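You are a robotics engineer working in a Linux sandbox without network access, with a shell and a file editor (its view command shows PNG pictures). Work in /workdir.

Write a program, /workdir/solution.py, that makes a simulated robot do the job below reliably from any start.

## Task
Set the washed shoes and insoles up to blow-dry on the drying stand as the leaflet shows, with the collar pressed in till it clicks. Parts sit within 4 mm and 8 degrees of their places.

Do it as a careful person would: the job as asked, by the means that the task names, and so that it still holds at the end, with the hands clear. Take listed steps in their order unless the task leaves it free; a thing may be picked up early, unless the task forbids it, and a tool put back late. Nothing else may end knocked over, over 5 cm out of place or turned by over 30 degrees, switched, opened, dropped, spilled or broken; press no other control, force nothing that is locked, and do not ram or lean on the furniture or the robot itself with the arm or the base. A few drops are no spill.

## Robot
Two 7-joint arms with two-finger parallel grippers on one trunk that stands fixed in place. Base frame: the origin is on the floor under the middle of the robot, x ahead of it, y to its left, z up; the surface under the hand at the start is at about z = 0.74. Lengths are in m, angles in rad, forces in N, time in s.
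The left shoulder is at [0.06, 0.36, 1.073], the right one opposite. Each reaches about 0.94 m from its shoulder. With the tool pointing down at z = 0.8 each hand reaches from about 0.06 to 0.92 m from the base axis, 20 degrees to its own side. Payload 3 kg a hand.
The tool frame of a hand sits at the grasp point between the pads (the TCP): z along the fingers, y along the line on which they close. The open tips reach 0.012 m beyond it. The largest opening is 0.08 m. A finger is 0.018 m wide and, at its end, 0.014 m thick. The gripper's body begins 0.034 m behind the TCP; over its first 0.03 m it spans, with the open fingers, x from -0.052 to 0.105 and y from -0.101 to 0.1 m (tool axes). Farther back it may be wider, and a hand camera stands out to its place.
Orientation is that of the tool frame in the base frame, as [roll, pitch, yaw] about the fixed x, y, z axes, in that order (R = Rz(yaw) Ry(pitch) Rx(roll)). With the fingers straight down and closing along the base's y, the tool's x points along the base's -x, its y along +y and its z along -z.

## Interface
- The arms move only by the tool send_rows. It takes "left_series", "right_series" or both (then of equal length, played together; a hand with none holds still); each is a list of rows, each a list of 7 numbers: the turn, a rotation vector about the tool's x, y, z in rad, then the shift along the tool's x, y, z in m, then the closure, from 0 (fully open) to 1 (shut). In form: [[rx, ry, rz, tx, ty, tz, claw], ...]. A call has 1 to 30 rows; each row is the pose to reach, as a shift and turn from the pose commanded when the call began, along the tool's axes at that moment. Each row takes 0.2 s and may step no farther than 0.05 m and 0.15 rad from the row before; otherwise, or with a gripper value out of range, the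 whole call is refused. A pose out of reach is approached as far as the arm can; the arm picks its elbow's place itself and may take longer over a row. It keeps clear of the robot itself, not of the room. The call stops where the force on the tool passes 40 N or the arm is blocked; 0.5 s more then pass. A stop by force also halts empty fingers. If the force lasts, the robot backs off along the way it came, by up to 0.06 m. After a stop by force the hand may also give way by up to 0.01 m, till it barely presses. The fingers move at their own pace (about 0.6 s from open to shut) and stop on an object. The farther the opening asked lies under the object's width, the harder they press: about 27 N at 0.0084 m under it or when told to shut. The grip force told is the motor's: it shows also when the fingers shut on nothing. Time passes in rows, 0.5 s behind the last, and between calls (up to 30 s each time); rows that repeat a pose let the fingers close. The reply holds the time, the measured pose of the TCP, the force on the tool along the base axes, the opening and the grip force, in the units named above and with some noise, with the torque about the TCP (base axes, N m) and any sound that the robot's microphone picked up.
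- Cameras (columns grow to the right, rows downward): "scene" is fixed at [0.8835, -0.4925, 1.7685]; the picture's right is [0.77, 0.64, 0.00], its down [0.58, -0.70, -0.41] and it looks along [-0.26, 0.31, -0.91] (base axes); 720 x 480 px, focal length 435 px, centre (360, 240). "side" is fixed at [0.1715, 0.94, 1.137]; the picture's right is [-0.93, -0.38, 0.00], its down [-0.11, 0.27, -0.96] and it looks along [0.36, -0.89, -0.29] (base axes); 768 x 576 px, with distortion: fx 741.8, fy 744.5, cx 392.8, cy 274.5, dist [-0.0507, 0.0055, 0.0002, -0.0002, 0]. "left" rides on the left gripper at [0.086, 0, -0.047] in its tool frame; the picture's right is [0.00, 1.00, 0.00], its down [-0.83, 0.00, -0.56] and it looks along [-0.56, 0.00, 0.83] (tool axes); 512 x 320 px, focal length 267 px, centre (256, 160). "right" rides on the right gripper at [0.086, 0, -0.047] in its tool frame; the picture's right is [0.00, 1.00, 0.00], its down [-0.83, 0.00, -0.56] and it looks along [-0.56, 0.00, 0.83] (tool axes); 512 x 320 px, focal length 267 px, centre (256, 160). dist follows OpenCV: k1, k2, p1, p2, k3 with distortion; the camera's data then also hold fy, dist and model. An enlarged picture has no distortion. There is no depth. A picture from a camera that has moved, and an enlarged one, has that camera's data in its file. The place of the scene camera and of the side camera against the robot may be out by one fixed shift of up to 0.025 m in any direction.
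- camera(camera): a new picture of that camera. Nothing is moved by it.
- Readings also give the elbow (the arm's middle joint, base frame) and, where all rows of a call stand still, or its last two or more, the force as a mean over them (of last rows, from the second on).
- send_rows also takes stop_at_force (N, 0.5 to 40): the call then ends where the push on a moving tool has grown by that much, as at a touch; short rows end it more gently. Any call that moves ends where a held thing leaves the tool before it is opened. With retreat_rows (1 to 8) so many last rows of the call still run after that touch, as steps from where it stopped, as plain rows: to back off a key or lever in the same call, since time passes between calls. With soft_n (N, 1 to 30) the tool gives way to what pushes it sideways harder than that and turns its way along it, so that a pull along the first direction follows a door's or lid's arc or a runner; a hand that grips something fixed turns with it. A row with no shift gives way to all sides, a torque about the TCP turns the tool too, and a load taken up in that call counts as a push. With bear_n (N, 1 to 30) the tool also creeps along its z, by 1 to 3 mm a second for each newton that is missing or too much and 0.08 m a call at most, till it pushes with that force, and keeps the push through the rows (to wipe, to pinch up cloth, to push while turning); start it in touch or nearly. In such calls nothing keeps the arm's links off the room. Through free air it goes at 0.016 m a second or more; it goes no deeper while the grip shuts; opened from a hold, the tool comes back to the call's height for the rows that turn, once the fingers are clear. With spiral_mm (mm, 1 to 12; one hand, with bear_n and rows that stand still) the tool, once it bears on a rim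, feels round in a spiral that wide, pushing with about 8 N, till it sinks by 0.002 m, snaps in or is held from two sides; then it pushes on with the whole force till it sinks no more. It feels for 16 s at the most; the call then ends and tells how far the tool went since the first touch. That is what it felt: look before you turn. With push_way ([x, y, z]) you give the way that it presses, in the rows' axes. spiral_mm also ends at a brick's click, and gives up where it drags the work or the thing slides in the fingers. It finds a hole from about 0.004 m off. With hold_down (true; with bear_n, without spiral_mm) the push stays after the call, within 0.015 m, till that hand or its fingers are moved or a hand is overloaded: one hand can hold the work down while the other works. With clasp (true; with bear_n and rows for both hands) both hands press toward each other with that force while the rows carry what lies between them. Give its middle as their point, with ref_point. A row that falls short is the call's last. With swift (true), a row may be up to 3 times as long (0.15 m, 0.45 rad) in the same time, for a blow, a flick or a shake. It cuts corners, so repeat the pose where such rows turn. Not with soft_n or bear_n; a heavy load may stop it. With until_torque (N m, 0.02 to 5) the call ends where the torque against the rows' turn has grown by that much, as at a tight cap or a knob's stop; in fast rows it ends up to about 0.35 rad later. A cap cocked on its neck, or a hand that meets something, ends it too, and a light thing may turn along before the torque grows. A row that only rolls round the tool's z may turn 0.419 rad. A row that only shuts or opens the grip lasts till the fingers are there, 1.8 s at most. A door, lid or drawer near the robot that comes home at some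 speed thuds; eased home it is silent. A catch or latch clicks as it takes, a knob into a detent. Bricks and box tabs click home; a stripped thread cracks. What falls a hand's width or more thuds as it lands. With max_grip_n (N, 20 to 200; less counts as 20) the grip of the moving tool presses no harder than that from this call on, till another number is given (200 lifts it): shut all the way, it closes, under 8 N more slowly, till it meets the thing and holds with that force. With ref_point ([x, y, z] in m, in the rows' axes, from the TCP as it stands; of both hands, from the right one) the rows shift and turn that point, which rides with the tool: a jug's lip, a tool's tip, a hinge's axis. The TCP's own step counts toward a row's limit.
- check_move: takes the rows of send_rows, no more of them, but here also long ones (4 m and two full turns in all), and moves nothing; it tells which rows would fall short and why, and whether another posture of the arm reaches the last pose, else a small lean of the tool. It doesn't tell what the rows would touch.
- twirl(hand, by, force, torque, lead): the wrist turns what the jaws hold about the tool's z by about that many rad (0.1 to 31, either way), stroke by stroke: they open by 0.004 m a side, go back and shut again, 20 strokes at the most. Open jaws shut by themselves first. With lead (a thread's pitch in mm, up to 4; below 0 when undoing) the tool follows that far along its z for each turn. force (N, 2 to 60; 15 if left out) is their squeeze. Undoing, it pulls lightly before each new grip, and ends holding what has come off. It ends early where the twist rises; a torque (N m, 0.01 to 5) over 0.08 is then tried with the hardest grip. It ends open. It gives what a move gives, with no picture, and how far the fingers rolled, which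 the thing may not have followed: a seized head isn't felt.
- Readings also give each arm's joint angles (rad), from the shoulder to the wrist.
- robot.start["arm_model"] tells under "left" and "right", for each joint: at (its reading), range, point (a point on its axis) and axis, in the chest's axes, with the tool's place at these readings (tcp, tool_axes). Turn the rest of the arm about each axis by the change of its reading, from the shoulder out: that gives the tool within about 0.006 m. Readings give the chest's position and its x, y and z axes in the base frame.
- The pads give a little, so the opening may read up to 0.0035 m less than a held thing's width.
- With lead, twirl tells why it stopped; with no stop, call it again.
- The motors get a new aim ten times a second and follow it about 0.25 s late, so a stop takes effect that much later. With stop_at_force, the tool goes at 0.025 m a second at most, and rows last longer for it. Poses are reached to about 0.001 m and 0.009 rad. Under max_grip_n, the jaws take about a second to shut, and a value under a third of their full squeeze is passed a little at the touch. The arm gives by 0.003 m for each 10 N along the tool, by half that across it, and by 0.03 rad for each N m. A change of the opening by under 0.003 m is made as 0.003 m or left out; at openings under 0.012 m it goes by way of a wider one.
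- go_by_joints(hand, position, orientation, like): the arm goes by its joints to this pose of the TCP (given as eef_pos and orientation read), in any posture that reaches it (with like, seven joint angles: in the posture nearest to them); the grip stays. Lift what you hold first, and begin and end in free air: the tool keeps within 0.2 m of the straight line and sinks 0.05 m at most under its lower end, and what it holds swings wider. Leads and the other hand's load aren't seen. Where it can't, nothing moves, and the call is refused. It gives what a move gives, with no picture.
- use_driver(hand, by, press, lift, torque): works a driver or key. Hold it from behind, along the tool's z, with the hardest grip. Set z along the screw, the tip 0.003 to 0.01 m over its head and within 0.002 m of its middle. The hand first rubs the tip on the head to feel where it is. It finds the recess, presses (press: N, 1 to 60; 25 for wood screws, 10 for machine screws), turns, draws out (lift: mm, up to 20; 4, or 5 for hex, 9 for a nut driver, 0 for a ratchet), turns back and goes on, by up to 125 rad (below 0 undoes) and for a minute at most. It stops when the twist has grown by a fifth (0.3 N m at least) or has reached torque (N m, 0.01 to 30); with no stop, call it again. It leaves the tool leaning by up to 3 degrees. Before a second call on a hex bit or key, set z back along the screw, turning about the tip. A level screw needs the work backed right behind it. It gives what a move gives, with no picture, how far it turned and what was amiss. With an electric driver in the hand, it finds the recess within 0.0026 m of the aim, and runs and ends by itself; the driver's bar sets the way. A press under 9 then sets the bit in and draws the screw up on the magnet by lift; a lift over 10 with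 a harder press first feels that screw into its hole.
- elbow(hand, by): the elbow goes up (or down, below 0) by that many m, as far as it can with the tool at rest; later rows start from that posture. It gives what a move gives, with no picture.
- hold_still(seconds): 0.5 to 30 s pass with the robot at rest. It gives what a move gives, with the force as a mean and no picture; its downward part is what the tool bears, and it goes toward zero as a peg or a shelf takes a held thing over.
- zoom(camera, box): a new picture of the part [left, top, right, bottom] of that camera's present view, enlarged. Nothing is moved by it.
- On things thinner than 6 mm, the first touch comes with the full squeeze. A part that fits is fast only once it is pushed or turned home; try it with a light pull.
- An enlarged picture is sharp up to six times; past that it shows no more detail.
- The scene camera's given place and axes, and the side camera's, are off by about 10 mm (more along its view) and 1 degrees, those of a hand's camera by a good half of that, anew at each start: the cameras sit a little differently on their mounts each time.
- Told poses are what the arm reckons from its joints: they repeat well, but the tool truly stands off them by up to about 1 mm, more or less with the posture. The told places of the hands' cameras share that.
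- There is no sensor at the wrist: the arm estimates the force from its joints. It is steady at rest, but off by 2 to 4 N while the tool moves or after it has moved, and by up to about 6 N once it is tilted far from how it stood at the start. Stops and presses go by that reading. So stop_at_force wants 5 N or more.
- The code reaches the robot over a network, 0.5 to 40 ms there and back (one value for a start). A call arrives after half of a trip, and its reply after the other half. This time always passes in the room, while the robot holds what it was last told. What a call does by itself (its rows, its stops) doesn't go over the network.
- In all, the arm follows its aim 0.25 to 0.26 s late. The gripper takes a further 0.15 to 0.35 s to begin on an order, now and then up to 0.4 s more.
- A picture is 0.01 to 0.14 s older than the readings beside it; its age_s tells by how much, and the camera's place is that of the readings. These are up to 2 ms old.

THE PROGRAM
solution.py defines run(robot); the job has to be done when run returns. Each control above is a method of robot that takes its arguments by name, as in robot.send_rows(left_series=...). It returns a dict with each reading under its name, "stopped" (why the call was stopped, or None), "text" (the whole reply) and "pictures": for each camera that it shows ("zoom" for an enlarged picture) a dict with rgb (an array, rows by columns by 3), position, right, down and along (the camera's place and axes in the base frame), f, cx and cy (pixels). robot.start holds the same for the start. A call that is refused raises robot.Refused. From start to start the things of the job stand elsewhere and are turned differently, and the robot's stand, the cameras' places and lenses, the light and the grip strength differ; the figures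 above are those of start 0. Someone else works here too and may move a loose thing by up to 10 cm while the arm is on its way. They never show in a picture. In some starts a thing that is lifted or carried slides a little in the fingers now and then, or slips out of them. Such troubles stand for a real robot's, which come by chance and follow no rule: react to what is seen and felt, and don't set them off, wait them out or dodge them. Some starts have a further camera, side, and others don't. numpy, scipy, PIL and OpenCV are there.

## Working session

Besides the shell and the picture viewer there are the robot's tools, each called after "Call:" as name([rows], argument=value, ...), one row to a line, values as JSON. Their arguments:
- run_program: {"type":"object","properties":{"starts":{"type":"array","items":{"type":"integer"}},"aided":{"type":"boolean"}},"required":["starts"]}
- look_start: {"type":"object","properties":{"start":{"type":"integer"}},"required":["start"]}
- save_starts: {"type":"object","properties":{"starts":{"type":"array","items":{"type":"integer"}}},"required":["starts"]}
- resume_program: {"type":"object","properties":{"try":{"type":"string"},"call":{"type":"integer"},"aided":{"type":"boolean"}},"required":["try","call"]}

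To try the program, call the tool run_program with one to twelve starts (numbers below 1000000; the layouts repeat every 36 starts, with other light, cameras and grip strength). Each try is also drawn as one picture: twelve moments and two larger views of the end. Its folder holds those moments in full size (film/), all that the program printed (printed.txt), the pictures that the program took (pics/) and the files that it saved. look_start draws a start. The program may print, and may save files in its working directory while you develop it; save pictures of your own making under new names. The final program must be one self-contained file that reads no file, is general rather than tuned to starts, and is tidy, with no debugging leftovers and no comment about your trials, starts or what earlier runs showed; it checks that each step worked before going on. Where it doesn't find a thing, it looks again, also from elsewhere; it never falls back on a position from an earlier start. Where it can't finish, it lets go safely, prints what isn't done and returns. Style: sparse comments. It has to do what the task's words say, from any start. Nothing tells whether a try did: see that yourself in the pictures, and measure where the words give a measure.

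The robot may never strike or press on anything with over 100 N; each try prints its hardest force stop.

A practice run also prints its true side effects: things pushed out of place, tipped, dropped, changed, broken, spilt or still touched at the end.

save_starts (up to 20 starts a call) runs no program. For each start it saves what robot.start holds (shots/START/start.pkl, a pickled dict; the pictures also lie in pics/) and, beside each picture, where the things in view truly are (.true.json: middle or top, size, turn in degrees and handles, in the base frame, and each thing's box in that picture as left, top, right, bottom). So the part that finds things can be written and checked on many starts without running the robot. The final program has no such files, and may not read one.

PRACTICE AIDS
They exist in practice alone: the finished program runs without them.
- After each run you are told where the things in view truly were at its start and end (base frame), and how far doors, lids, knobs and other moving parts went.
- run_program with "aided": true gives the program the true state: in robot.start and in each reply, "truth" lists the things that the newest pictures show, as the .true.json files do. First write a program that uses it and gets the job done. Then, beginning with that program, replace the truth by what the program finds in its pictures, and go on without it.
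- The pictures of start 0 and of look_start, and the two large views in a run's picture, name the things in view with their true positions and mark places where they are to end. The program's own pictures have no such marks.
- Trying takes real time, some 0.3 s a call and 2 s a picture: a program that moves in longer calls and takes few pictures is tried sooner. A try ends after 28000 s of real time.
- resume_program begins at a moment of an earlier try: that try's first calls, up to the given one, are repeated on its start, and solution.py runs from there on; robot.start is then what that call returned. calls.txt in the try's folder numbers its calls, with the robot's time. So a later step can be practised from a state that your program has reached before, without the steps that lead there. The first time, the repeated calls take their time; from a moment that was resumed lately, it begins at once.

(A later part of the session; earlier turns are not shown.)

```bash
cd /workdir; cat src/e_find.py
```

```text
# ---------------------------------------------------------------- finding things

# Per colour letter: log red/green, log blue/green and log brightness against the grey table, then their spreads.
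PALETTE = {'w': (0, 0, 0, 0.025, 0.025, 0.45), 'c': (0.045, -0.05, 0.2, 0.02, 0.025, 0.4),
           'k': (-0.02, 0.01, -1.1, 0.06, 0.05, 0.45), 'n': (-0.08, 0.1, -1, 0.04, 0.04, 0.4),
           'f': (-0.05, 0.07, -0.3, 0.025, 0.025, 0.3), 't': (-0.19, 0.04, -0.3, 0.05, 0.025, 0.5),
           'b': (-0.22, 0.2, -0.35, 0.05, 0.04, 0.5), 'g': (-0.42, -0.19, -0.7, 0.15, 0.06, 0.4),
           'l': (-0.31, -0.95, -0.45, 0.09, 0.35, 0.5), 'y': (0.28, -1.1, -0.5, 0.06, 0.3, 0.4),
           'o': (0.77, -0.75, -0.75, 0.22, 0.28, 0.6), 'd': (0.24, -0.33, -0.35, 0.05, 0.1, 0.5),
           'p': (0.19, 0.03, 0.15, 0.045, 0.04, 0.5)}
LETTERS = {letter: k for k, letter in enumerate(PALETTE)} | {'m': 0, 'h': 11}
RANDOM = np.random.default_rng(1)


def first(pair):
    return pair[0]


def white_of(views):
    logs = np.log(np.vstack([view.rgb[::4, ::4].reshape(-1, 3) for view in views]) + 4.0)
    return np.median(logs - logs.mean(1, keepdims=True), 0) + np.median(logs)


def colours_of(view):
    """For each colour letter, how much each pixel belongs to it; grey counts for more where it shows edges."""
    if view.colours is None:
        r, g, b = (np.log(cv2.GaussianBlur(view.rgb.astype(np.float32), (0, 0), 0.8) + 4)
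                   - view.arm.white.astype(np.float32)).transpose(2, 0, 1)
        features = r - g, b - g, (r + g + b) / 3
        odds = np.array([(1 + sum(((f - m) / s) ** 2 for f, m, s in zip(features, row, row[3:])) / 12) ** -7.5
                         / np.prod(row[3:]) ** 0.5 for row in PALETTE.values()], np.float32)
        odds /= odds.sum(0) + 1e-3
        slope = np.hypot(*np.gradient(view.smooth.mean(2)))
        busy = np.clip(cv2.GaussianBlur(np.minimum(slope, 0.25), (0, 0), view.f / 120) * 10 - 0.55, 0, 1)
        odds[LETTERS['n']] += odds[2] * np.clip(-2 * features[2] - 2, 0, 0.9)
        grey, square = odds[:3].sum(0), np.ones((int(view.f / 14),) * 2)
        odds[:3] = ((grey - odds[2] * (1 - busy)) * (0.4 + 0.6 * busy),
                    cv2.morphologyEx(np.minimum(1.3 * odds[1] + 0.4 * odds[0], 1) * busy, cv2.MORPH_CLOSE, square),
                    np.maximum(odds[2], grey * np.clip(2 * cv2.morphologyEx(features[2], cv2.MORPH_BLACKHAT, square)
                                                       - 0.3, 0, 1)))
        view.colours = (odds * 255).astype(np.uint8)
    return view.colours


def cover(view, mesh, T):
    """The pixels that the mesh covers, with a small margin."""
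    mask = np.zeros(view.rgb.shape[:2], np.uint8)
    corners = apply(T, mesh.triangles)
    pixels = view.project(corners[(apply(inv(view.T), corners)[..., 2] > 10).all(1)])[0]
    for triangle in pixels[(pixels.max(1) > 0).all(1) & (pixels.min(1) < view.size).all(1)]:
        cv2.fillConvexPoly(mask, triangle.astype(np.int32), 1)
    return cv2.dilate(mask, np.ones((5, 5))) > 0


def table_edges(views):
    """Where the grey top ends at the front and on the left, or None where the views don't tell."""
    def edge(steps, points):
        grey, seen = 0, 0
        for view in views:
            pixels, inside = view.project(points)
            inside &= (pixels[..., 1] < 225) | (abs(pixels[..., 0] - view.centre[0]) < 60)
            grey += (inside * (sample(view.smooth, pixels)[..., 2] ** 2 > 0.5 * np.exp(view.arm.white[2]))
                     * (sample(colours_of(view)[0], pixels) > 70)).sum(1)
            seen += inside.sum(1)
        ends = np.flatnonzero((seen > 10) & (grey < 0.35 * seen))
        return steps[ends[0]] if len(ends) else None

    xs, ys = np.arange(400, 100, -5.0), np.arange(540, 850, 5.0)
    return (edge(xs, np.array([[(x, y, 0) for y in range(100, 560, 8)] for x in xs])),
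            edge(ys, np.array([[(x, y, 0) for x in range(400, 1000, 8)] for y in ys])))


class Clues:
    """The colours in some views, as far as the things already known don't account for them."""

    def __init__(self, views, known):
        self.views, self.known = views, []
        self.maps = [np.pad(colours_of(view) / np.float32(127.5) - 1, ((0, 0), (1, 1), (1, 1))) for view in views]
        for view, maps in zip(views, self.maps):
            maps[LETTERS['d'], maps[LETTERS['n']] > -0.3] = 0
            for mesh, T in view.hands:
                maps[:, 1:-1, 1:-1][:, cover(view, mesh, T)] = 0
        for thing in known:
            self.add(thing)

    def add(self, thing):
        self.known.append(thing)
        letters = PALETTE if thing.kind is LEAFLET else {'w', 'c', *thing.mesh.colours}
        own = [LETTERS[letter] for letter in letters]
        for view, maps in zip(self.views, self.maps):
            mask = cover(view, thing.mesh, thing.T)
            values = np.maximum(maps[:, rows + 1, columns + 1], 0)
            values[LETTERS['n']] *= 'k' not in letters or values[LETTERS['k']] == 0
            values[own] = 0
            maps[:, rows + 1, columns + 1] = values
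            fringe = np.pad(cv2.dilate(mask.astype(np.uint8), np.ones((9, 9))), 1) > 0
            maps[0, fringe] = np.minimum(maps[0, fringe], 0)

    def agreement(self, kind, poses, unseen=0.15, count=None):
        """How well the colours agree with each pose, from -1 to 1; unseen is the weight of spots that don't show."""
        spots, normals, letters = (part[:count] for part in kind.marks)
        total, weight = 0, 0.1 * len(spots)
        for view, maps in zip(self.views, self.maps):
            local = (inv(view.T) @ poses).astype(np.float32)
            points = local[:, :3, :3] @ spots.T + local[:, :3, 3:]
            depth = np.maximum(points[:, 2], 40)
            facing = np.maximum(-np.einsum('nik,nik->nk', local[:, :3, :3] @ normals.T, points), 0) * 350 / depth ** 2
            u, v = (np.clip(points[:, k] * view.f / depth + view.centre[k] + 1, 0, view.size[k] + 1).astype(int)
                    for k in (0, 1))
            values = maps[[LETTERS[letter] for letter in letters], v, u] * (points[:, 2] > 40)
            total += (values * np.minimum(facing, 2)).sum(1)
            weight += (np.where(values == 0, unseen, 1) * np.minimum(facing, 2)).sum(1)
        return total / weight

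    def guesses(self, kind, cue, turns, near):
        """Poses on the table that each put a spot of the cue colour on a pixel of that colour."""
        rays = []
        for view, maps in zip(self.views, self.maps):
            pixels = np.argwhere(maps[LETTERS[cue]] > 0.4)[:, ::-1] - 0.5
            ways = np.c_[(pixels - view.centre) / view.f, np.ones(len(pixels))] @ view.T[:3, :3].T
            ways = -ways[ways[:, 2] < -0.3] / ways[ways[:, 2] < -0.3, 2:]
            rays.append(np.c_[view.T[:3, 3] + ways * view.T[2, 3], -ways])
        rays = np.vstack(rays)
        rays = rays[near(rays[:, :3] + 25 * rays[:, 3:])]
        if not len(rays):
            return turns[:0]
        rays = RANDOM.choice(rays, len(turns))
        spots, _, letters = kind.marks
        spots, share = spots[letters == cue], RANDOM.random((len(turns), 1))
        spots = share * RANDOM.choice(spots, len(turns)) + (1 - share) * spots.mean(0)
        spots = np.einsum('nij,nj->ni', turns[:, :3, :3], spots)
        poses = turns.copy()
        poses[:, :3, 3] = rays[:, :3] + rays[:, 3:] * (spots[:, 2:] + turns[:, 2:3, 3]) - spots
        return poses

    def climb(self, kind, poses, free):
        """Improves the most promising poses at random; returns the best ones with their agreement."""
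        scores = np.concatenate([self.agreement(kind, poses[k:k + 1000], 0.6, 150) for k in range(0, len(poses), 1000)])
        centre = shift(*kind.mesh.centre)
        freedom = np.array([1, 1, 0.6 * free, free, free, float(kind is not LEAFLET)])
        freedom *= np.repeat([kind.mesh.radius, 1.3], 3)
        for keep, size in ((70, 0.2), (50, 0.15), (40, 0.1), (30, 0.07), (20, 0.05), (14, 0.03),
                           (14, 0.02)):
            for _ in range(1 + 2 * free):
                best = np.argsort(-scores)
                cells = np.c_[poses[best, :2, 3] / 2 / size / freedom[0], poses[best, :3, 2] / 0.5,
                              poses[best, :3, 0] / 0.5 * (not kind.round)].round()
                best = best[np.sort(np.unique(cells, axis=0, return_index=True)[1])[:keep]]
                steps = RANDOM.normal(size=(len(best), 12, 6)) * size * freedom
                steps[:, 0] = 0
                trials = np.repeat(poses[best, None] @ centre, 12, 1).reshape(-1, 4, 4)
                trials[:, :3, :3] = Rotation.from_rotvec(steps.reshape(-1, 6)[:, 3:]).as_matrix() @ trials[:, :3, :3]
                trials[:, :3, 3] += steps.reshape(-1, 6)[:, :3]
                trials = trials @ inv(centre)
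                trials[:, 2, 3] += free * np.maximum(-kind.mesh.lowest(trials), 0)
                results = self.agreement(kind, trials, 0.6, 6000 // keep + 80).reshape(-1, 12)
                poses, scores = trials[results.argmax(1) + 12 * np.arange(len(best))], results.max(1)
        return poses[np.argsort(-scores)], -np.sort(-scores)

    def best_views(self, thing):
        def worth(view):
            return view.project(apply(thing.T, thing.kind.marks[0]))[1].mean() / length(view.T[:3, 3] - thing.middle)
        return sorted(self.views, key=worth)[-4:]

    def choose(self, kind, poses, free=False):
        """The thing, at one of the poses or near it, that fits best by colour and edges, and how well it does."""
        choice, tried = (-1, None), []
        if len(poses):
            poses, scores = self.climb(kind, poses, free)
            for T in poses[scores > 0.4 * scores[0]]:
                if len(tried) < 6 and all(kind.differ(T, other) for other in tried):
                    tried.append(T)
                    choice = max(choice, self.refine(Thing(kind, T), free), key=first)
        if choice[1]:
            choice = max(choice, *[self.refine(Thing(kind, choice[1].T @ T), free) for T in kind.alike], key=first)
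        return choice

    def refine(self, thing, free=False):
        views = self.best_views(thing)
        for reaches in ((9, 6, 4, 3), (4, 2.5, 2, 1.5)):
            found = fit(thing, views, self.known, reaches, LOOSE if free else thing.spread)
        if any(other.kind is thing.kind and length(other.middle - thing.middle) < 20 for other in self.known):
            return -1, thing
        return found + self.agreement(thing.kind, thing.T[None])[0], thing

    def search(self, kind, near, fallen=False):
        """Looks for a thing that rests as it usually does or, if fallen, in any way at all."""
        if fallen:
            turns = np.tile(np.eye(4), (12000, 1, 1))
            turns[:, :3, :3] = Rotation.from_quat(RANDOM.normal(size=(len(turns), 4))).as_matrix()
            turns[:, 2, 3] = RANDOM.choice([0, 0, 0, 12, 42], len(turns)) - kind.mesh.lowest(turns)
        else:
            yaws = [-90] if kind is LEAFLET else range(0, 360, 5)
            turns = RANDOM.choice([turn(z=yaw) @ rest for yaw in yaws for rest in kind.rests], 2500)
        cue = 'w' if fallen and kind is JOINER else kind.cue
        return self.choose(kind, self.guesses(kind, cue, turns, near), fallen)

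    def racked(self, rack, slots):
        """The insoles that stand in these slots of the rack, each with how well it fits."""
        def attempt(ends):
            pair = [Thing(INSOLE, rack.T @ shift(0, y, 10) @ turn(z=end)) for y, end in zip(slots, ends)]
            for reaches in ((6, 4, 3), (3, 2, 1.5)):
                found = [fit(thing, self.best_views(thing), self.known + [t for t in pair if t is not thing], reaches,
                             (4, 0.5, 0, 0.1, 0, 0.02)) for thing in pair]
            return [(share + self.agreement(INSOLE, thing.T[None])[0], thing) for share, thing in zip(found, pair)]

        return max(map(attempt, itertools.product((0, 180), repeat=len(slots))), key=lambda a: sum(c[0] for c in a))
```

```bash
cd /workdir; cat src/f_plan.py
```

```text
# ---------------------------------------------------------------- planning

SIDES = ('left', 'right')
STANDOFF = 85
PARK = {'left': shift(420, 500, 380) @ turn(z=-90) @ DOWN, 'right': shift(480, -400, 380) @ turn(z=-90) @ DOWN}


def other_side(side):
    return SIDES[side == 'left']


def bulk(side, T):
    """Middles of balls of 62 mm radius that fill the arm from the hand to the elbow."""
    _, wrist, elbow, _ = posture(side, T)
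    return np.vstack([apply(T, [(0, 0, -155), (0, 0, -207)]), np.linspace(wrist, elbow, 6)])


class Table:
    """The table fills a corner of the room: walls stand at its back and on its right.

    Until its edges are measured the walls count as near, and all below the height `clear` counts as taken.
    """
    DEPTH, WIDTH = 830, 1280

    def __init__(self):
        self.front, self.back, self.right, self.left, self.clear = 200, 1000, -510, 780, 265

    def measure(self, views):
        front, left = table_edges(views)
        if front is not None:
            self.front, self.back = front, front + self.DEPTH
        if left is not None:
            self.right, self.left = left - self.WIDTH, left

    def holds(self, points, margin=25):
        x, y = points[..., 0], points[..., 1]
        return (abs(2 * x - self.front - self.back) < self.back - self.front - 2 * margin) & (
            abs(2 * y - self.right - self.left) < self.left - self.right - 2 * margin)


class Room:
    """What the hand, the wrist and a carried thing have to keep clear of."""

    def __init__(self, things, table, hands=None):
        """hands gives the pose and opening of each hand as an obstacle to the other; by default they are parked."""
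        self.table = table
        self.parts = [(t.middle, t.mesh.radius, apply(t.T, t.mesh.cloud)) for t in things]
        self.tree = cKDTree(np.vstack([[(0, 0, -1e3)], *[part[2] for part in self.parts]]), balanced_tree=False)
        self.hands = hands or {side: (PARK[side], WIDE) for side in SIDES}
        self.balls = {side: bulk(side, T) for side, (T, _) in self.hands.items()}

    def to_other_arm(self, side, T, opening, balls):
        others, (there, width) = self.balls[other_side(side)], self.hands[other_side(side)]
        gap = min(cdist(balls, others).min() - 160, cdist(apply(T, hand_corners(opening)), others).min() - 62,
                  cdist(apply(there, hand_corners(width)), balls).min() - 62)
        if length(T[:3, 3] - there[:3, 3]) < 330:
            gap = min(gap, hand_gap(apply(inv(T) @ there, hand_mesh(round(width)).cloud[::3]), opening))
        return gap

    def to_walls(self, points):
        table = self.table
        return min(table.back - points[:, 0].max(), points[:, 1].min() - table.right, points[:, 2].min() - table.clear)

    def to_things(self, points, limit=30):
        return min(limit, self.tree.query(points, distance_upper_bound=limit)[0].min())

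    def gap(self, side, T, opening, load=None):
        """The least clearance, up to 30 mm, with the tool at T; load holds points in the tool frame."""
        balls = bulk(side, T)
        gap = min(self.to_walls(apply(T, hand_corners(opening))), self.to_walls(balls[2:]) - 62,
                  self.to_things(balls[2:], 92) - 62, balls[-1, 1] - self.table.right - 105,
                  self.to_other_arm(side, T, opening, balls))
        back, middle = inv(T), apply(T, (0, 0, -130))
        for centre, radius, points in self.parts:
            if gap > -5 and length(centre - middle) < radius + 215:
                gap = min(gap, hand_gap(apply(back, points), opening))
        if load is not None:
            points = apply(T, load)
            gap = min(gap, self.to_walls(points), self.to_things(points))
        return gap

    def route(self, arm, goal):
        """The lowest clear way of the hand to the goal."""
        side, start, opening = arm.side, arm.T, max(arm.opening, arm.gap)
        load = apply(inv(arm.grip), arm.held.mesh.cloud[::3]) if arm.held else None
        leave, arrive = (min(15, self.gap(side, T, opening, load)) - 2 for T in (start, goal))

        def raised(T, height, inward):
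            back = unit((SHOULDER[side] - T[:3, 3]) * (1, 1, 0))
            return shift(*(inward * back + max(height - T[2, 3], 0) * UP)) @ T

        def shortfall(legs, bound):
            worst = 0
            for poses, need in legs:
                if not np.isfinite(strain(side, np.array(poses))).all():
                    worst = max(worst, 3)
                if (posture(side, np.array(poses))[3] > 718).any():
                    worst = max(worst, 12)
                for T in poses:
                    if worst >= bound:
                        return worst
                    worst = max(worst, need - self.gap(side, T, opening, load))
            return worst

        ways = []
        if max(np.divide(apart(start, goal), (60, 20))) < 1:
            ways.append([(between(start, goal, 15, 6), min(leave, arrive))])
        exits = [start] if arm.held or leave > 12 else [start @ shift(z=-60), start]
        low = min(start[2, 3], goal[2, 3])
        for rise, inward in sorted(itertools.product((0, 25, 50, 80, 120, 170, 240), (0, 50, 120)), key=sum):
            for out in exits:
                a, b = raised(out, low + rise, inward), raised(goal, low + rise, inward)
                ways.append([(between(start, out, 15, 6) + between(out, a, 22, 6), leave), (sweep(side, a, b), 22),
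                             (between(b, goal, 22, 6), arrive)])
        best, least = None, 18
        for legs in ways:
            missing = shortfall(legs, least)
            if missing < least:
                best, least = [T for poses, _ in legs for T in poses], missing
            if least <= 0:
                break
        if best is None:
            raise Mishap(f'no clear way for the {side} hand')
        return best

    def toll(self, side, T, opening, closed):
        """The cost of the tight spots when the hand comes to T along its fingers and lifts from there."""
        ways = [(T @ shift(z=-back), opening) for back in (0, 20, 50, STANDOFF)]
        ways += [(shift(z=rise) @ T, closed) for rise in (25, 55)]
        strains, gap = strain(side, np.array([way[0] for way in ways])), 30
        for where, width in ways:
            gap = min(gap, self.gap(side, where, width))
            if gap < 1 or np.isinf(strains).any():
                return np.inf
        return excess(11, gap, 3) + strains.max() - strains[0]

    def viewpoint(self, side, target, distance, heading=None, slopes=(32, 44, 56), rate=None):
        """An easy and clear tool pose from which the hand's camera looks at the target, and its cost.

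        rate, if given, tells what a tool pose adds to the cost.
        """
        tries = list(itertools.product(range(0, 360, 15), slopes, (1, 1.2, 1.5)))
        poses = np.array([turn(y=slope - 55.8, z=yaw) @ DOWN for yaw, slope, _ in tries])
        for T, (_, _, far) in zip(poses, tries):
            T[:3, 3] = target - apply(T @ CAMERA, (0, 0, far * distance))
        yaws, slopes, fars = np.transpose(tries)
        costs = strain(side, poses) + 8 * (fars - 1) + (slopes - slopes.min()) / 24
        if heading is not None:
            costs += (wrap(np.radians(yaws - heading)) / 0.3) ** 2
        for k in np.flatnonzero(np.isfinite(costs)) if rate else ():
            costs[k] += rate(poses[k])
        for k in np.argsort(costs):
            if np.isfinite(costs[k]) and self.gap(side, poses[k], WIDE) > 25:
                return costs[k], poses[k]
        return np.inf, None


class Stop:
    """A place where a thing can be taken up or put down, as the poses that it may have there and their costs.

    After rate, costs holds a lower bound for each pose, hand and grasp; check makes the best of them exact.
    """

    def __init__(self, kind, poses, costs=0, seat=None, base=None):
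        self.kind, self.seat, self.base = kind, seat, base
        self.poses = (np.array(poses)[:, None] @ kind.twins).reshape(-1, 4, 4)
        self.extra = np.repeat(np.zeros(len(poses)) + costs, len(kind.twins))

    def rate(self, holds):
        tools = self.poses[:, None] @ np.array([g.T for g in holds])
        fine = (tools[..., 2, :3] @ hand_corners(60).T).min(-1) + tools[..., 2, 3] > 1
        fine &= [not (g.spare and self.seat) for g in holds]
        self.holds, self.checked = holds, {}
        self.costs = np.full((len(self.poses), 2, len(holds)), np.inf)
        for k, side in enumerate(SIDES):
            self.costs[:, k][fine] = strain(side, tools[fine])
        self.costs += self.extra[:, None, None]

    def check(self, room, side, g, taking):
        """Adds the clearance to the cost of the best pose for this hand and grasp; False if that was done before."""
        k = self.costs[:, side, g].argmin()
        if (k, side, g) in self.checked:
            return False
        grasp = self.holds[g]
        T, narrow = self.poses[k] @ grasp.T, grasp.width + 7
        toll, opening = room.toll(SIDES[side], T, grasp.opening, grasp.width), grasp.opening
        if toll > 1:
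            toll, opening = min((toll, opening), (room.toll(SIDES[side], T, narrow, grasp.width) + 1 + taking, narrow))
        self.costs[k, side, g] += toll
        self.checked[k, side, g] = opening
        return True

    def choice(self, side, g):
        """The thing's pose and the opening of the fingers."""
        k = self.costs[:, side, g].argmin()
        return self.poses[k], self.checked[k, side, g]


class InHand(Stop):
    """Where a chain begins if a hand has the thing already, in the last of the holds."""

    def __init__(self, arm):
        self.side = SIDES.index(arm.side)

    def rate(self, holds):
        self.costs = np.full((1, 2, len(holds)), np.inf)
        self.costs[0, self.side, -1] = 0

    def check(self, *_):
        return False


class Handover(Stop):
    """Where a chain begins if one hand takes the thing from the source and passes it to the other."""
    TURNS = np.array([turn(z=yaw) @ turn(y=tilt) @ turn(z=spin) @ DOWN for yaw in range(0, 360, 20)
                      for tilt in (20, 40, 60, 80, 95) for spin in range(0, 360, 30)])
    SPOTS = sorted(itertools.product((500,), (0, -120, 120), (200, 300)), key=lambda s: abs(s[1]) + 3 * s[2])

    def __init__(self, kind, source):
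        self.kind, self.source = kind, source

    def rate(self, holds):
        self.source.rate(holds)
        self.holds, self.checked = holds, {}
        tools = np.array([g.T for g in holds])
        self.takers = [k for k, g in enumerate(holds) if not g.spare]
        facing = np.einsum('gi,tli->gtl', tools[:, :3, 2], (self.kind.twins[:, None] @ tools[self.takers])[..., :3, 2])
        self.pairs = np.where(facing < 0.3, 22 + 3 * facing, np.inf) + np.array([g.cost for g in holds])[:, None, None]
        self.pairs = np.stack([self.pairs, self.pairs])
        self.costs = np.full((len(self.kind.twins), 2, len(holds)), np.inf)
        for side in (0, 1):
            self.costs[:, side, self.takers] = self.totals(side).min(0)

    def totals(self, side):
        """The costs by the giver's grasp, the twin and the taker's grasp."""
        return self.source.costs[:, 1 - side].min(0)[:, None, None] + self.pairs[side]

    def best(self, side, g):
        totals = self.totals(side)[..., self.takers.index(g)]
        return np.unravel_index(totals.argmin(), totals.shape)

    def check(self, room, side, g, _):
        pick, twin = self.best(side, g)
        if not self.source.check(room, 1 - side, pick, True):
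            if (side, pick, twin, g) in self.checked:
                return False
            cost, self.checked[side, pick, twin, g] = self.meeting(room, side, self.holds[pick], twin, self.holds[g])
            self.pairs[side, pick, twin, self.takers.index(g)] += cost
        self.costs[:, side, self.takers] = self.totals(side).min(0)
        return True

    def meeting(self, room, side, pick, twin, grasp):
        """The cost of passing the thing between these grasps, and the giver's pose for it."""
        giver, taker = SIDES[1 - side], SIDES[side]
        relative, gap = inv(pick.T) @ self.kind.twins[twin] @ grasp.T, 30
        for own, other in ((0, 0), (0, 25), (25, 0), (0, 55), (55, 0)):
            T = shift(z=other) @ inv(relative) @ shift(z=-own)
            gap = min(gap, hand_gap(apply(T, hand_mesh(round(pick.opening)).cloud[::3]), grasp.opening))
            if gap < 6:
                return np.inf, None
        for spot in self.SPOTS:
            poses = shift(*spot) @ self.TURNS
            ways = [(giver, poses), (giver, poses @ shift(z=-STANDOFF)),
                    (taker, poses @ relative), (taker, poses @ relative @ shift(z=-STANDOFF))]
            costs = sum(strain(arm, T) + excess(T[:, 2, 2], -0.5, 0.4) for arm, T in ways) / 2
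            for k in np.argsort(costs)[:25]:
                if np.isfinite(costs[k]) and all(room.gap(arm, T[k], WIDE) > 25 for arm, T in ways) and cdist(
                        bulk(giver, poses[k])[1:], bulk(taker, poses[k] @ relative)[1:]).min() > 230:
                    return costs[k] + excess(16, gap, 3), poses[k]
        return np.inf, None

    def choice(self, side, g):
        """The giver's grasp and pose, and the twin that the taker goes by."""
        pick, twin = self.best(side, g)
        return pick, self.checked[side, pick, twin, g], self.kind.twins[twin]


def cheapest(room, holds, prices, stops, bound=np.inf):
    """The best chain of up to three carries from the first stop to the second, as its cost and its carries.

    A carry is (from, to, side, grasp). Clearances are worked out only for chains that look best.
    """
    for stop in stops:
        stop.rate(holds)
    least = np.array([stop.costs.min(0).ravel() for stop in stops])
    legs = np.array([(least + row + prices).min(1) for row in least])
    np.fill_diagonal(legs, 0)
    while True:
        onward = legs.copy()
        onward[1:, 0] = np.inf
        totals = onward[0][:, None] + onward + onward[:, 1]
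        a, b = np.unravel_index(totals.argmin(), totals.shape)
        if not totals[a, b] < bound:
            return np.inf, []
        chain = list(dict.fromkeys([0, a, b, 1]))
        carries = [(m, n, *divmod((least[m] + least[n] + prices).argmin(), len(holds)))
                   for m, n in zip(chain, chain[1:])]
        for m, side, g in [(m, side, g) for *ends, side, g in carries for m in ends[::-1]]:
            if stops[m].check(room, side, g, m == 0):
                least[m] = stops[m].costs.min(0).ravel()
                legs[m] = legs[:, m] = (least + least[m] + prices).min(1)
                legs[m, m] = 0
                break
        else:
            return totals[a, b], [(stops[m], stops[n], side, g) for m, n, side, g in carries]
```

```bash
cd /workdir; cat -n src/g_job.py | sed -n 1,240p
```

```text
     1	
     2	
     3	# ---------------------------------------------------------------- knowing where things are
     4	
     5	NARROWING = (6, 4, 2.5, 1.5, 1, 1)
     6	NEAR = (14, 25)
     7	
     8	
     9	class Scene:
    10	    """The arms, the things on the table and the ways to keep track of them."""
    11	
    12	    def __init__(self, robot):
    13	        self.arms = {side: Arm(robot, side) for side in SIDES}
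    14	        self.table, self.things = Table(), []
    15	
    16	    def all(self, kind):
    17	        return [thing for thing in self.things if thing.kind is kind]
    18	
    19	    def others(self, *things):
    20	        return [other for other in self.things if other not in things]
    21	
    22	    def held(self):
    23	        return [arm.held for arm in self.arms.values() if arm.held]
    24	
    25	    def missing(self):
    26	        return [kind for kind in KINDS if len(self.all(kind)) < kind.count]
    27	
    28	    def room(self, *without):
    29	        return Room(self.others(*without), self.table)
    30	
    31	    def present(self, *without):
    32	        """The room with the arms where they are now."""
    33	        return Room(self.others(*without), self.table, {side: (arm.T, arm.gap) for side, arm in self.arms.items()})
    34	
    35	    @property
    36	    def stand(self):
    37	        return self.all(STAND)[0]
    38	
    39	    def sitter(self, seat, leeway):
    40	        """The thing that rests within the leeway (mm, degrees) of the seat, if any."""
    41	        for thing in self.others(*self.held()):
    42	            if thing.kind is seat.kind and np.less(seat.kind.misfit(thing.T, self.stand.T @ seat.local), leeway).all():
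    43	                return thing
    44	
    45	    def go(self, arm, T):
    46	        arm.follow(self.present(arm.held).route(arm, T))
    47	
    48	    def park(self, arm):
    49	        if apart(arm.T, PARK[arm.side])[0] > 20:
    50	            self.go(arm, PARK[arm.side])
    51	            arm.unwind()
    52	
    53	    def use(self, side):
    54	        self.park(self.arms[other_side(side)])
    55	        return self.arms[side]
    56	
    57	    def views(self, side, spots, distance, headings=(None,)):
    58	        """Pictures of those spots that the hand can get a look at."""
    59	        arm, views = self.use(side), []
    60	        arm.opening = WIDE
    61	        for spot, heading in itertools.product(spots, headings):
    62	            T = self.room().viewpoint(side, np.array(spot, float), distance, heading)[1]
    63	            if T is not None:
    64	                self.go(arm, T)
    65	                if T[2, 3] > 200:
    66	                    arm.unwind()
    67	                views.append(arm.picture())
    68	        return views
    69	
    70	    def overview(self, side, offset=0):
    71	        sign = 1 if side == 'left' else -1
    72	        spots = [(x + offset, sign * (y + offset), 0) for x, y in ((470, 130), (820, 130), (820, 400), (470, 400))]
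    73	        return self.views(side, spots, 430)
    74	
    75	    def glances(self, spot, distance=300):
    76	        """Pictures of the spot from three sides, by the empty hand that gets there best."""
    77	        options = []
    78	        for side in SIDES:
    79	            cost, T = self.room().viewpoint(side, spot, distance)
    80	            if T is not None and not self.arms[side].held:
    81	                options.append((cost + length(T[:3, 3] - self.arms[side].T[:3, 3]) / 300, side, swing_and_yaw(T)[1]))
    82	        if not options:
    83	            return []
    84	        _, side, yaw = min(options)
    85	        return self.views(side, [spot], distance, np.degrees(yaw) + np.array([-65, 0, 65]))
    86	
    87	    def survey(self):
    88	        """Measures the table, finds the things and sets the hands' cameras right."""
    89	        views, arms = [], list(self.arms.values())
    90	        for arm in arms:
    91	            own = self.overview(arm.side)
    92	            arm.white = white_of(own)
    93	            locate_fingers(arm, own)
    94	            if arm.side == 'left':
    95	                self.table.measure(own)
    96	            views += own
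    97	        self.find(views, (LEAFLET, STAND))
    98	        if self.all(STAND):
    99	            calibrate(arms, [self.stand], views, (8, 6, 4, 3, 2))
   100	        self.find(views)
   101	        self.seek(views, False)
   102	        self.table.clear = 0
   103	        for side, headings in (('right', (-50, 20, 90)), ('left', (-90, -20, 50))):
   104	            views += self.views(side, [self.stand.middle], 330, headings)
   105	        calibrate(arms, [self.stand], views, (6, 4, 3))
   106	        for arm in arms:
   107	            locate_fingers(arm, views)
   108	        calibrate(arms, self.things, views, (6, 4, 2.5, 1.5, 1.5))
   109	
   110	    def sightings(self, clues, kind, fallen):
   111	        """The best guesses at one more thing of the kind, with their scores."""
   112	        found = [clues.search(kind, self.table.holds)] if kind is not INSOLE else []
   113	        for rack in self.all(RACK) if kind is INSOLE else ():
   114	            found += clues.racked(rack, [y for y in (-20, 20) if all(
   115	                length(apply(rack.T, (0, y, 41)) - insole.middle) > 15 for insole in self.all(INSOLE))])
   116	        for holder in self.all(HOLDER) if kind is DRYER else ():
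   117	            found.append(clues.choose(kind, holder.T @ IN_HOLDER.local @ SPINS))
   118	        if fallen and kind.grasps:
   119	            if self.all(STAND):
   120	                seats = np.array([self.stand.T @ seat.local for seat in SEATS if seat.kind is kind])
   121	                found += [clues.refine(Thing(kind, T @ alike)) for T in seats for alike in kind.alike]
   122	            score, thing = clues.search(kind, self.table.holds, True)
   123	            found.append((score - 0.15, thing))
   124	        return found
   125	
   126	    def find(self, views, kinds=KINDS, fallen=False):
   127	        """Adds the missing things that the views show."""
   128	        clues = Clues(views, self.others(*self.held()))
   129	        for kind in kinds:
   130	            misses = 0
   131	            while kind in self.missing() and misses < 2:
   132	                score, thing = max(self.sightings(clues, kind, fallen), key=first, default=(0, None))
   133	                log('find', kind.name, round(score, 2), thing and six(thing.T))
   134	                if score < kind.needs:
   135	                    misses += 1
   136	                else:
   137	                    self.things.append(thing)
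   138	                    clues.add(thing)
   139	
   140	    def seek(self, views, fallen=True):
   141	        """Looks over the whole table, and again from other places, as long as something is missing."""
   142	        for offset in (-40, 50, 0):
   143	            if not self.missing():
   144	                return
   145	            for side in SIDES:
   146	                if not self.arms[side].held:
   147	                    views = views[-10:] + self.overview(side, offset)
   148	            self.find(views, fallen=fallen or not offset)
   149	        if self.missing():
   150	            raise Stuck(f'the {self.missing()[0].name} cannot be found')
   151	
   152	    def track(self, thing, views, spread=None):
   153	        """Fits the thing anew, with whatever is seated on it, and returns the share of its outline that is found."""
   154	        riders = {self.sitter(seat, NEAR) for seat in SEATS} - {None} if thing.kind is STAND else ()
   155	        before = thing.T
   156	        if spread is None:
   157	            spread = SLIDING if thing.spread is LOOSE and len(views) < 2 else thing.spread
   158	        found = fit(thing, views, self.others(thing), NARROWING, spread)
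   159	        for rider in riders:
   160	            rider.T = thing.T @ inv(before) @ rider.T
   161	        return found
   162	
   163	    def update(self, views):
   164	        """Corrects the things that the views show well and forgets those that are gone."""
   165	        for thing in self.others(*self.held(), *self.all(LEAFLET)):
   166	            spots, others = apply(thing.T, thing.kind.marks[0]), self.others(thing)
   167	            good = [view for view in views if length(view.T[:3, 3] - thing.middle) < 520
   168	                    and view.project(spots)[1].mean() > 0.6 and len(view.outline(thing, others)[0]) > 25]
   169	            if len(good) > 1 and self.track(thing, good) < 0.42:
   170	                self.things.remove(thing)
   171	
   172	    def review(self, spot):
   173	        """Takes a fresh look around the spot and finds whatever is no longer where it was."""
   174	        views = self.glances(spot)
   175	        self.update(views)
   176	        if self.missing():
   177	            known = list(self.things)
   178	            self.table.clear = 90 if self.all(LEAFLET) else 265
   179	            self.find(views, fallen=True)
   180	            self.seek(views)
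   181	            self.table.clear = 0
   182	            for thing in self.others(*known):
   183	                self.things.remove(thing)
   184	                self.find(self.glances(thing.middle, 150 + thing.mesh.radius), [thing.kind], True)
   185	
   186	
   187	# ---------------------------------------------------------------- the job
   188	
   189	class Job(Scene):
   190	    def __init__(self, robot):
   191	        super().__init__(robot)
   192	        self.tries = dict.fromkeys(SEATS, 0)
   193	        self.clicked = False
   194	
   195	    def filled(self, seat, patient=True):
   196	        """Whether the seat holds its thing; after several tries a looser fit has to do."""
   197	        if patient and self.tries[seat] > 3:
   198	            return bool(self.sitter(seat, (7, 14)))
   199	        return bool(self.sitter(seat, seat.leeway)) and (self.clicked or seat.kind is not COLLAR)
   200	
   201	    def stations(self, thing, room):
   202	        """Free places where the thing can be put down to be taken anew."""
   203	        kind, stops = thing.kind, []
   204	        spots = [(x, y) for x in range(420, 700, 45) for y in range(-360, 361, 45)]
   205	        spots = [s for s in spots if room.to_things([(*s, 15)], 200) > thing.mesh.radius + 25]
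   206	        spots.sort(key=lambda s: abs(s[0] - 540) + abs(s[1]))
   207	        chosen = []
   208	        for spot in spots:
   209	            if len(chosen) < 4 and all(length(np.subtract(spot, other)) > 120 for other in chosen):
   210	                chosen.append(spot)
   211	        yaws = (0,) if kind.round else range(0, 360 // len(kind.twins), 30)
   212	        for spot, yaw, rest in itertools.product(chosen, yaws, kind.rests):
   213	            T = turn(z=yaw) @ rest
   214	            stops.append(Stop(kind, [shift(*(spot - apply(T, thing.mesh.centre)[:2])) @ T]))
   215	        if kind is DRYER:
   216	            stops += [Stop(kind, [base.T @ seat.local @ shift(z=z) @ spin for z in (0, 8, 16)], (0, 1, 2), seat, base)
   217	                      for base, seat in ((self.all(HOLDER)[0], IN_HOLDER), (self.stand, IN_COLLAR)) for spin in SPINS]
   218	        if kind is INSOLE:
   219	            rack = self.all(RACK)[0]
   220	            stops = [Stop(kind, [rack.T @ seat.local @ twin], 0, seat, rack) for seat in IN_RACK for twin in RACK.twins
   221	                     if room.to_things(apply(rack.T @ seat.local, [(0, 0, 35)])) > 10]
   222	        return stops
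   223	
   224	    def goal(self, seat):
   225	        home = self.stand.T @ seat.local
   226	        if seat.kind is not INSOLE:
   227	            return Stop(seat.kind, [home], seat=seat, base=self.stand)
   228	        leans = span(21, 3)
   229	        sunk = np.minimum(20, 2.1 / np.tan(np.radians(abs(leans) + 0.01)))
   230	        return Stop(INSOLE, [home @ shift(z=20 - d / 2) @ turn(x=a) @ shift(z=-d / 2) for a, d in zip(leans, sunk)],
   231	                    (leans / 5) ** 2, seat, self.stand)
   232	
   233	    def plan(self, thing, seat):
   234	        """The cost, the carries and the holds that they use."""
   235	        kind, room, holds = thing.kind, self.room(thing), thing.kind.grasps
   236	        source, goal = Stop(kind, [thing.T]), self.goal(seat)
   237	        if thing.on_edge:
   238	            leans = span(15, 3)
   239	            source = Stop(kind, [thing.level @ shift(z=10) @ turn(x=a) @ shift(z=-10) for a in leans], (leans / 3) ** 2)
   240	        for arm in self.arms.values():
```

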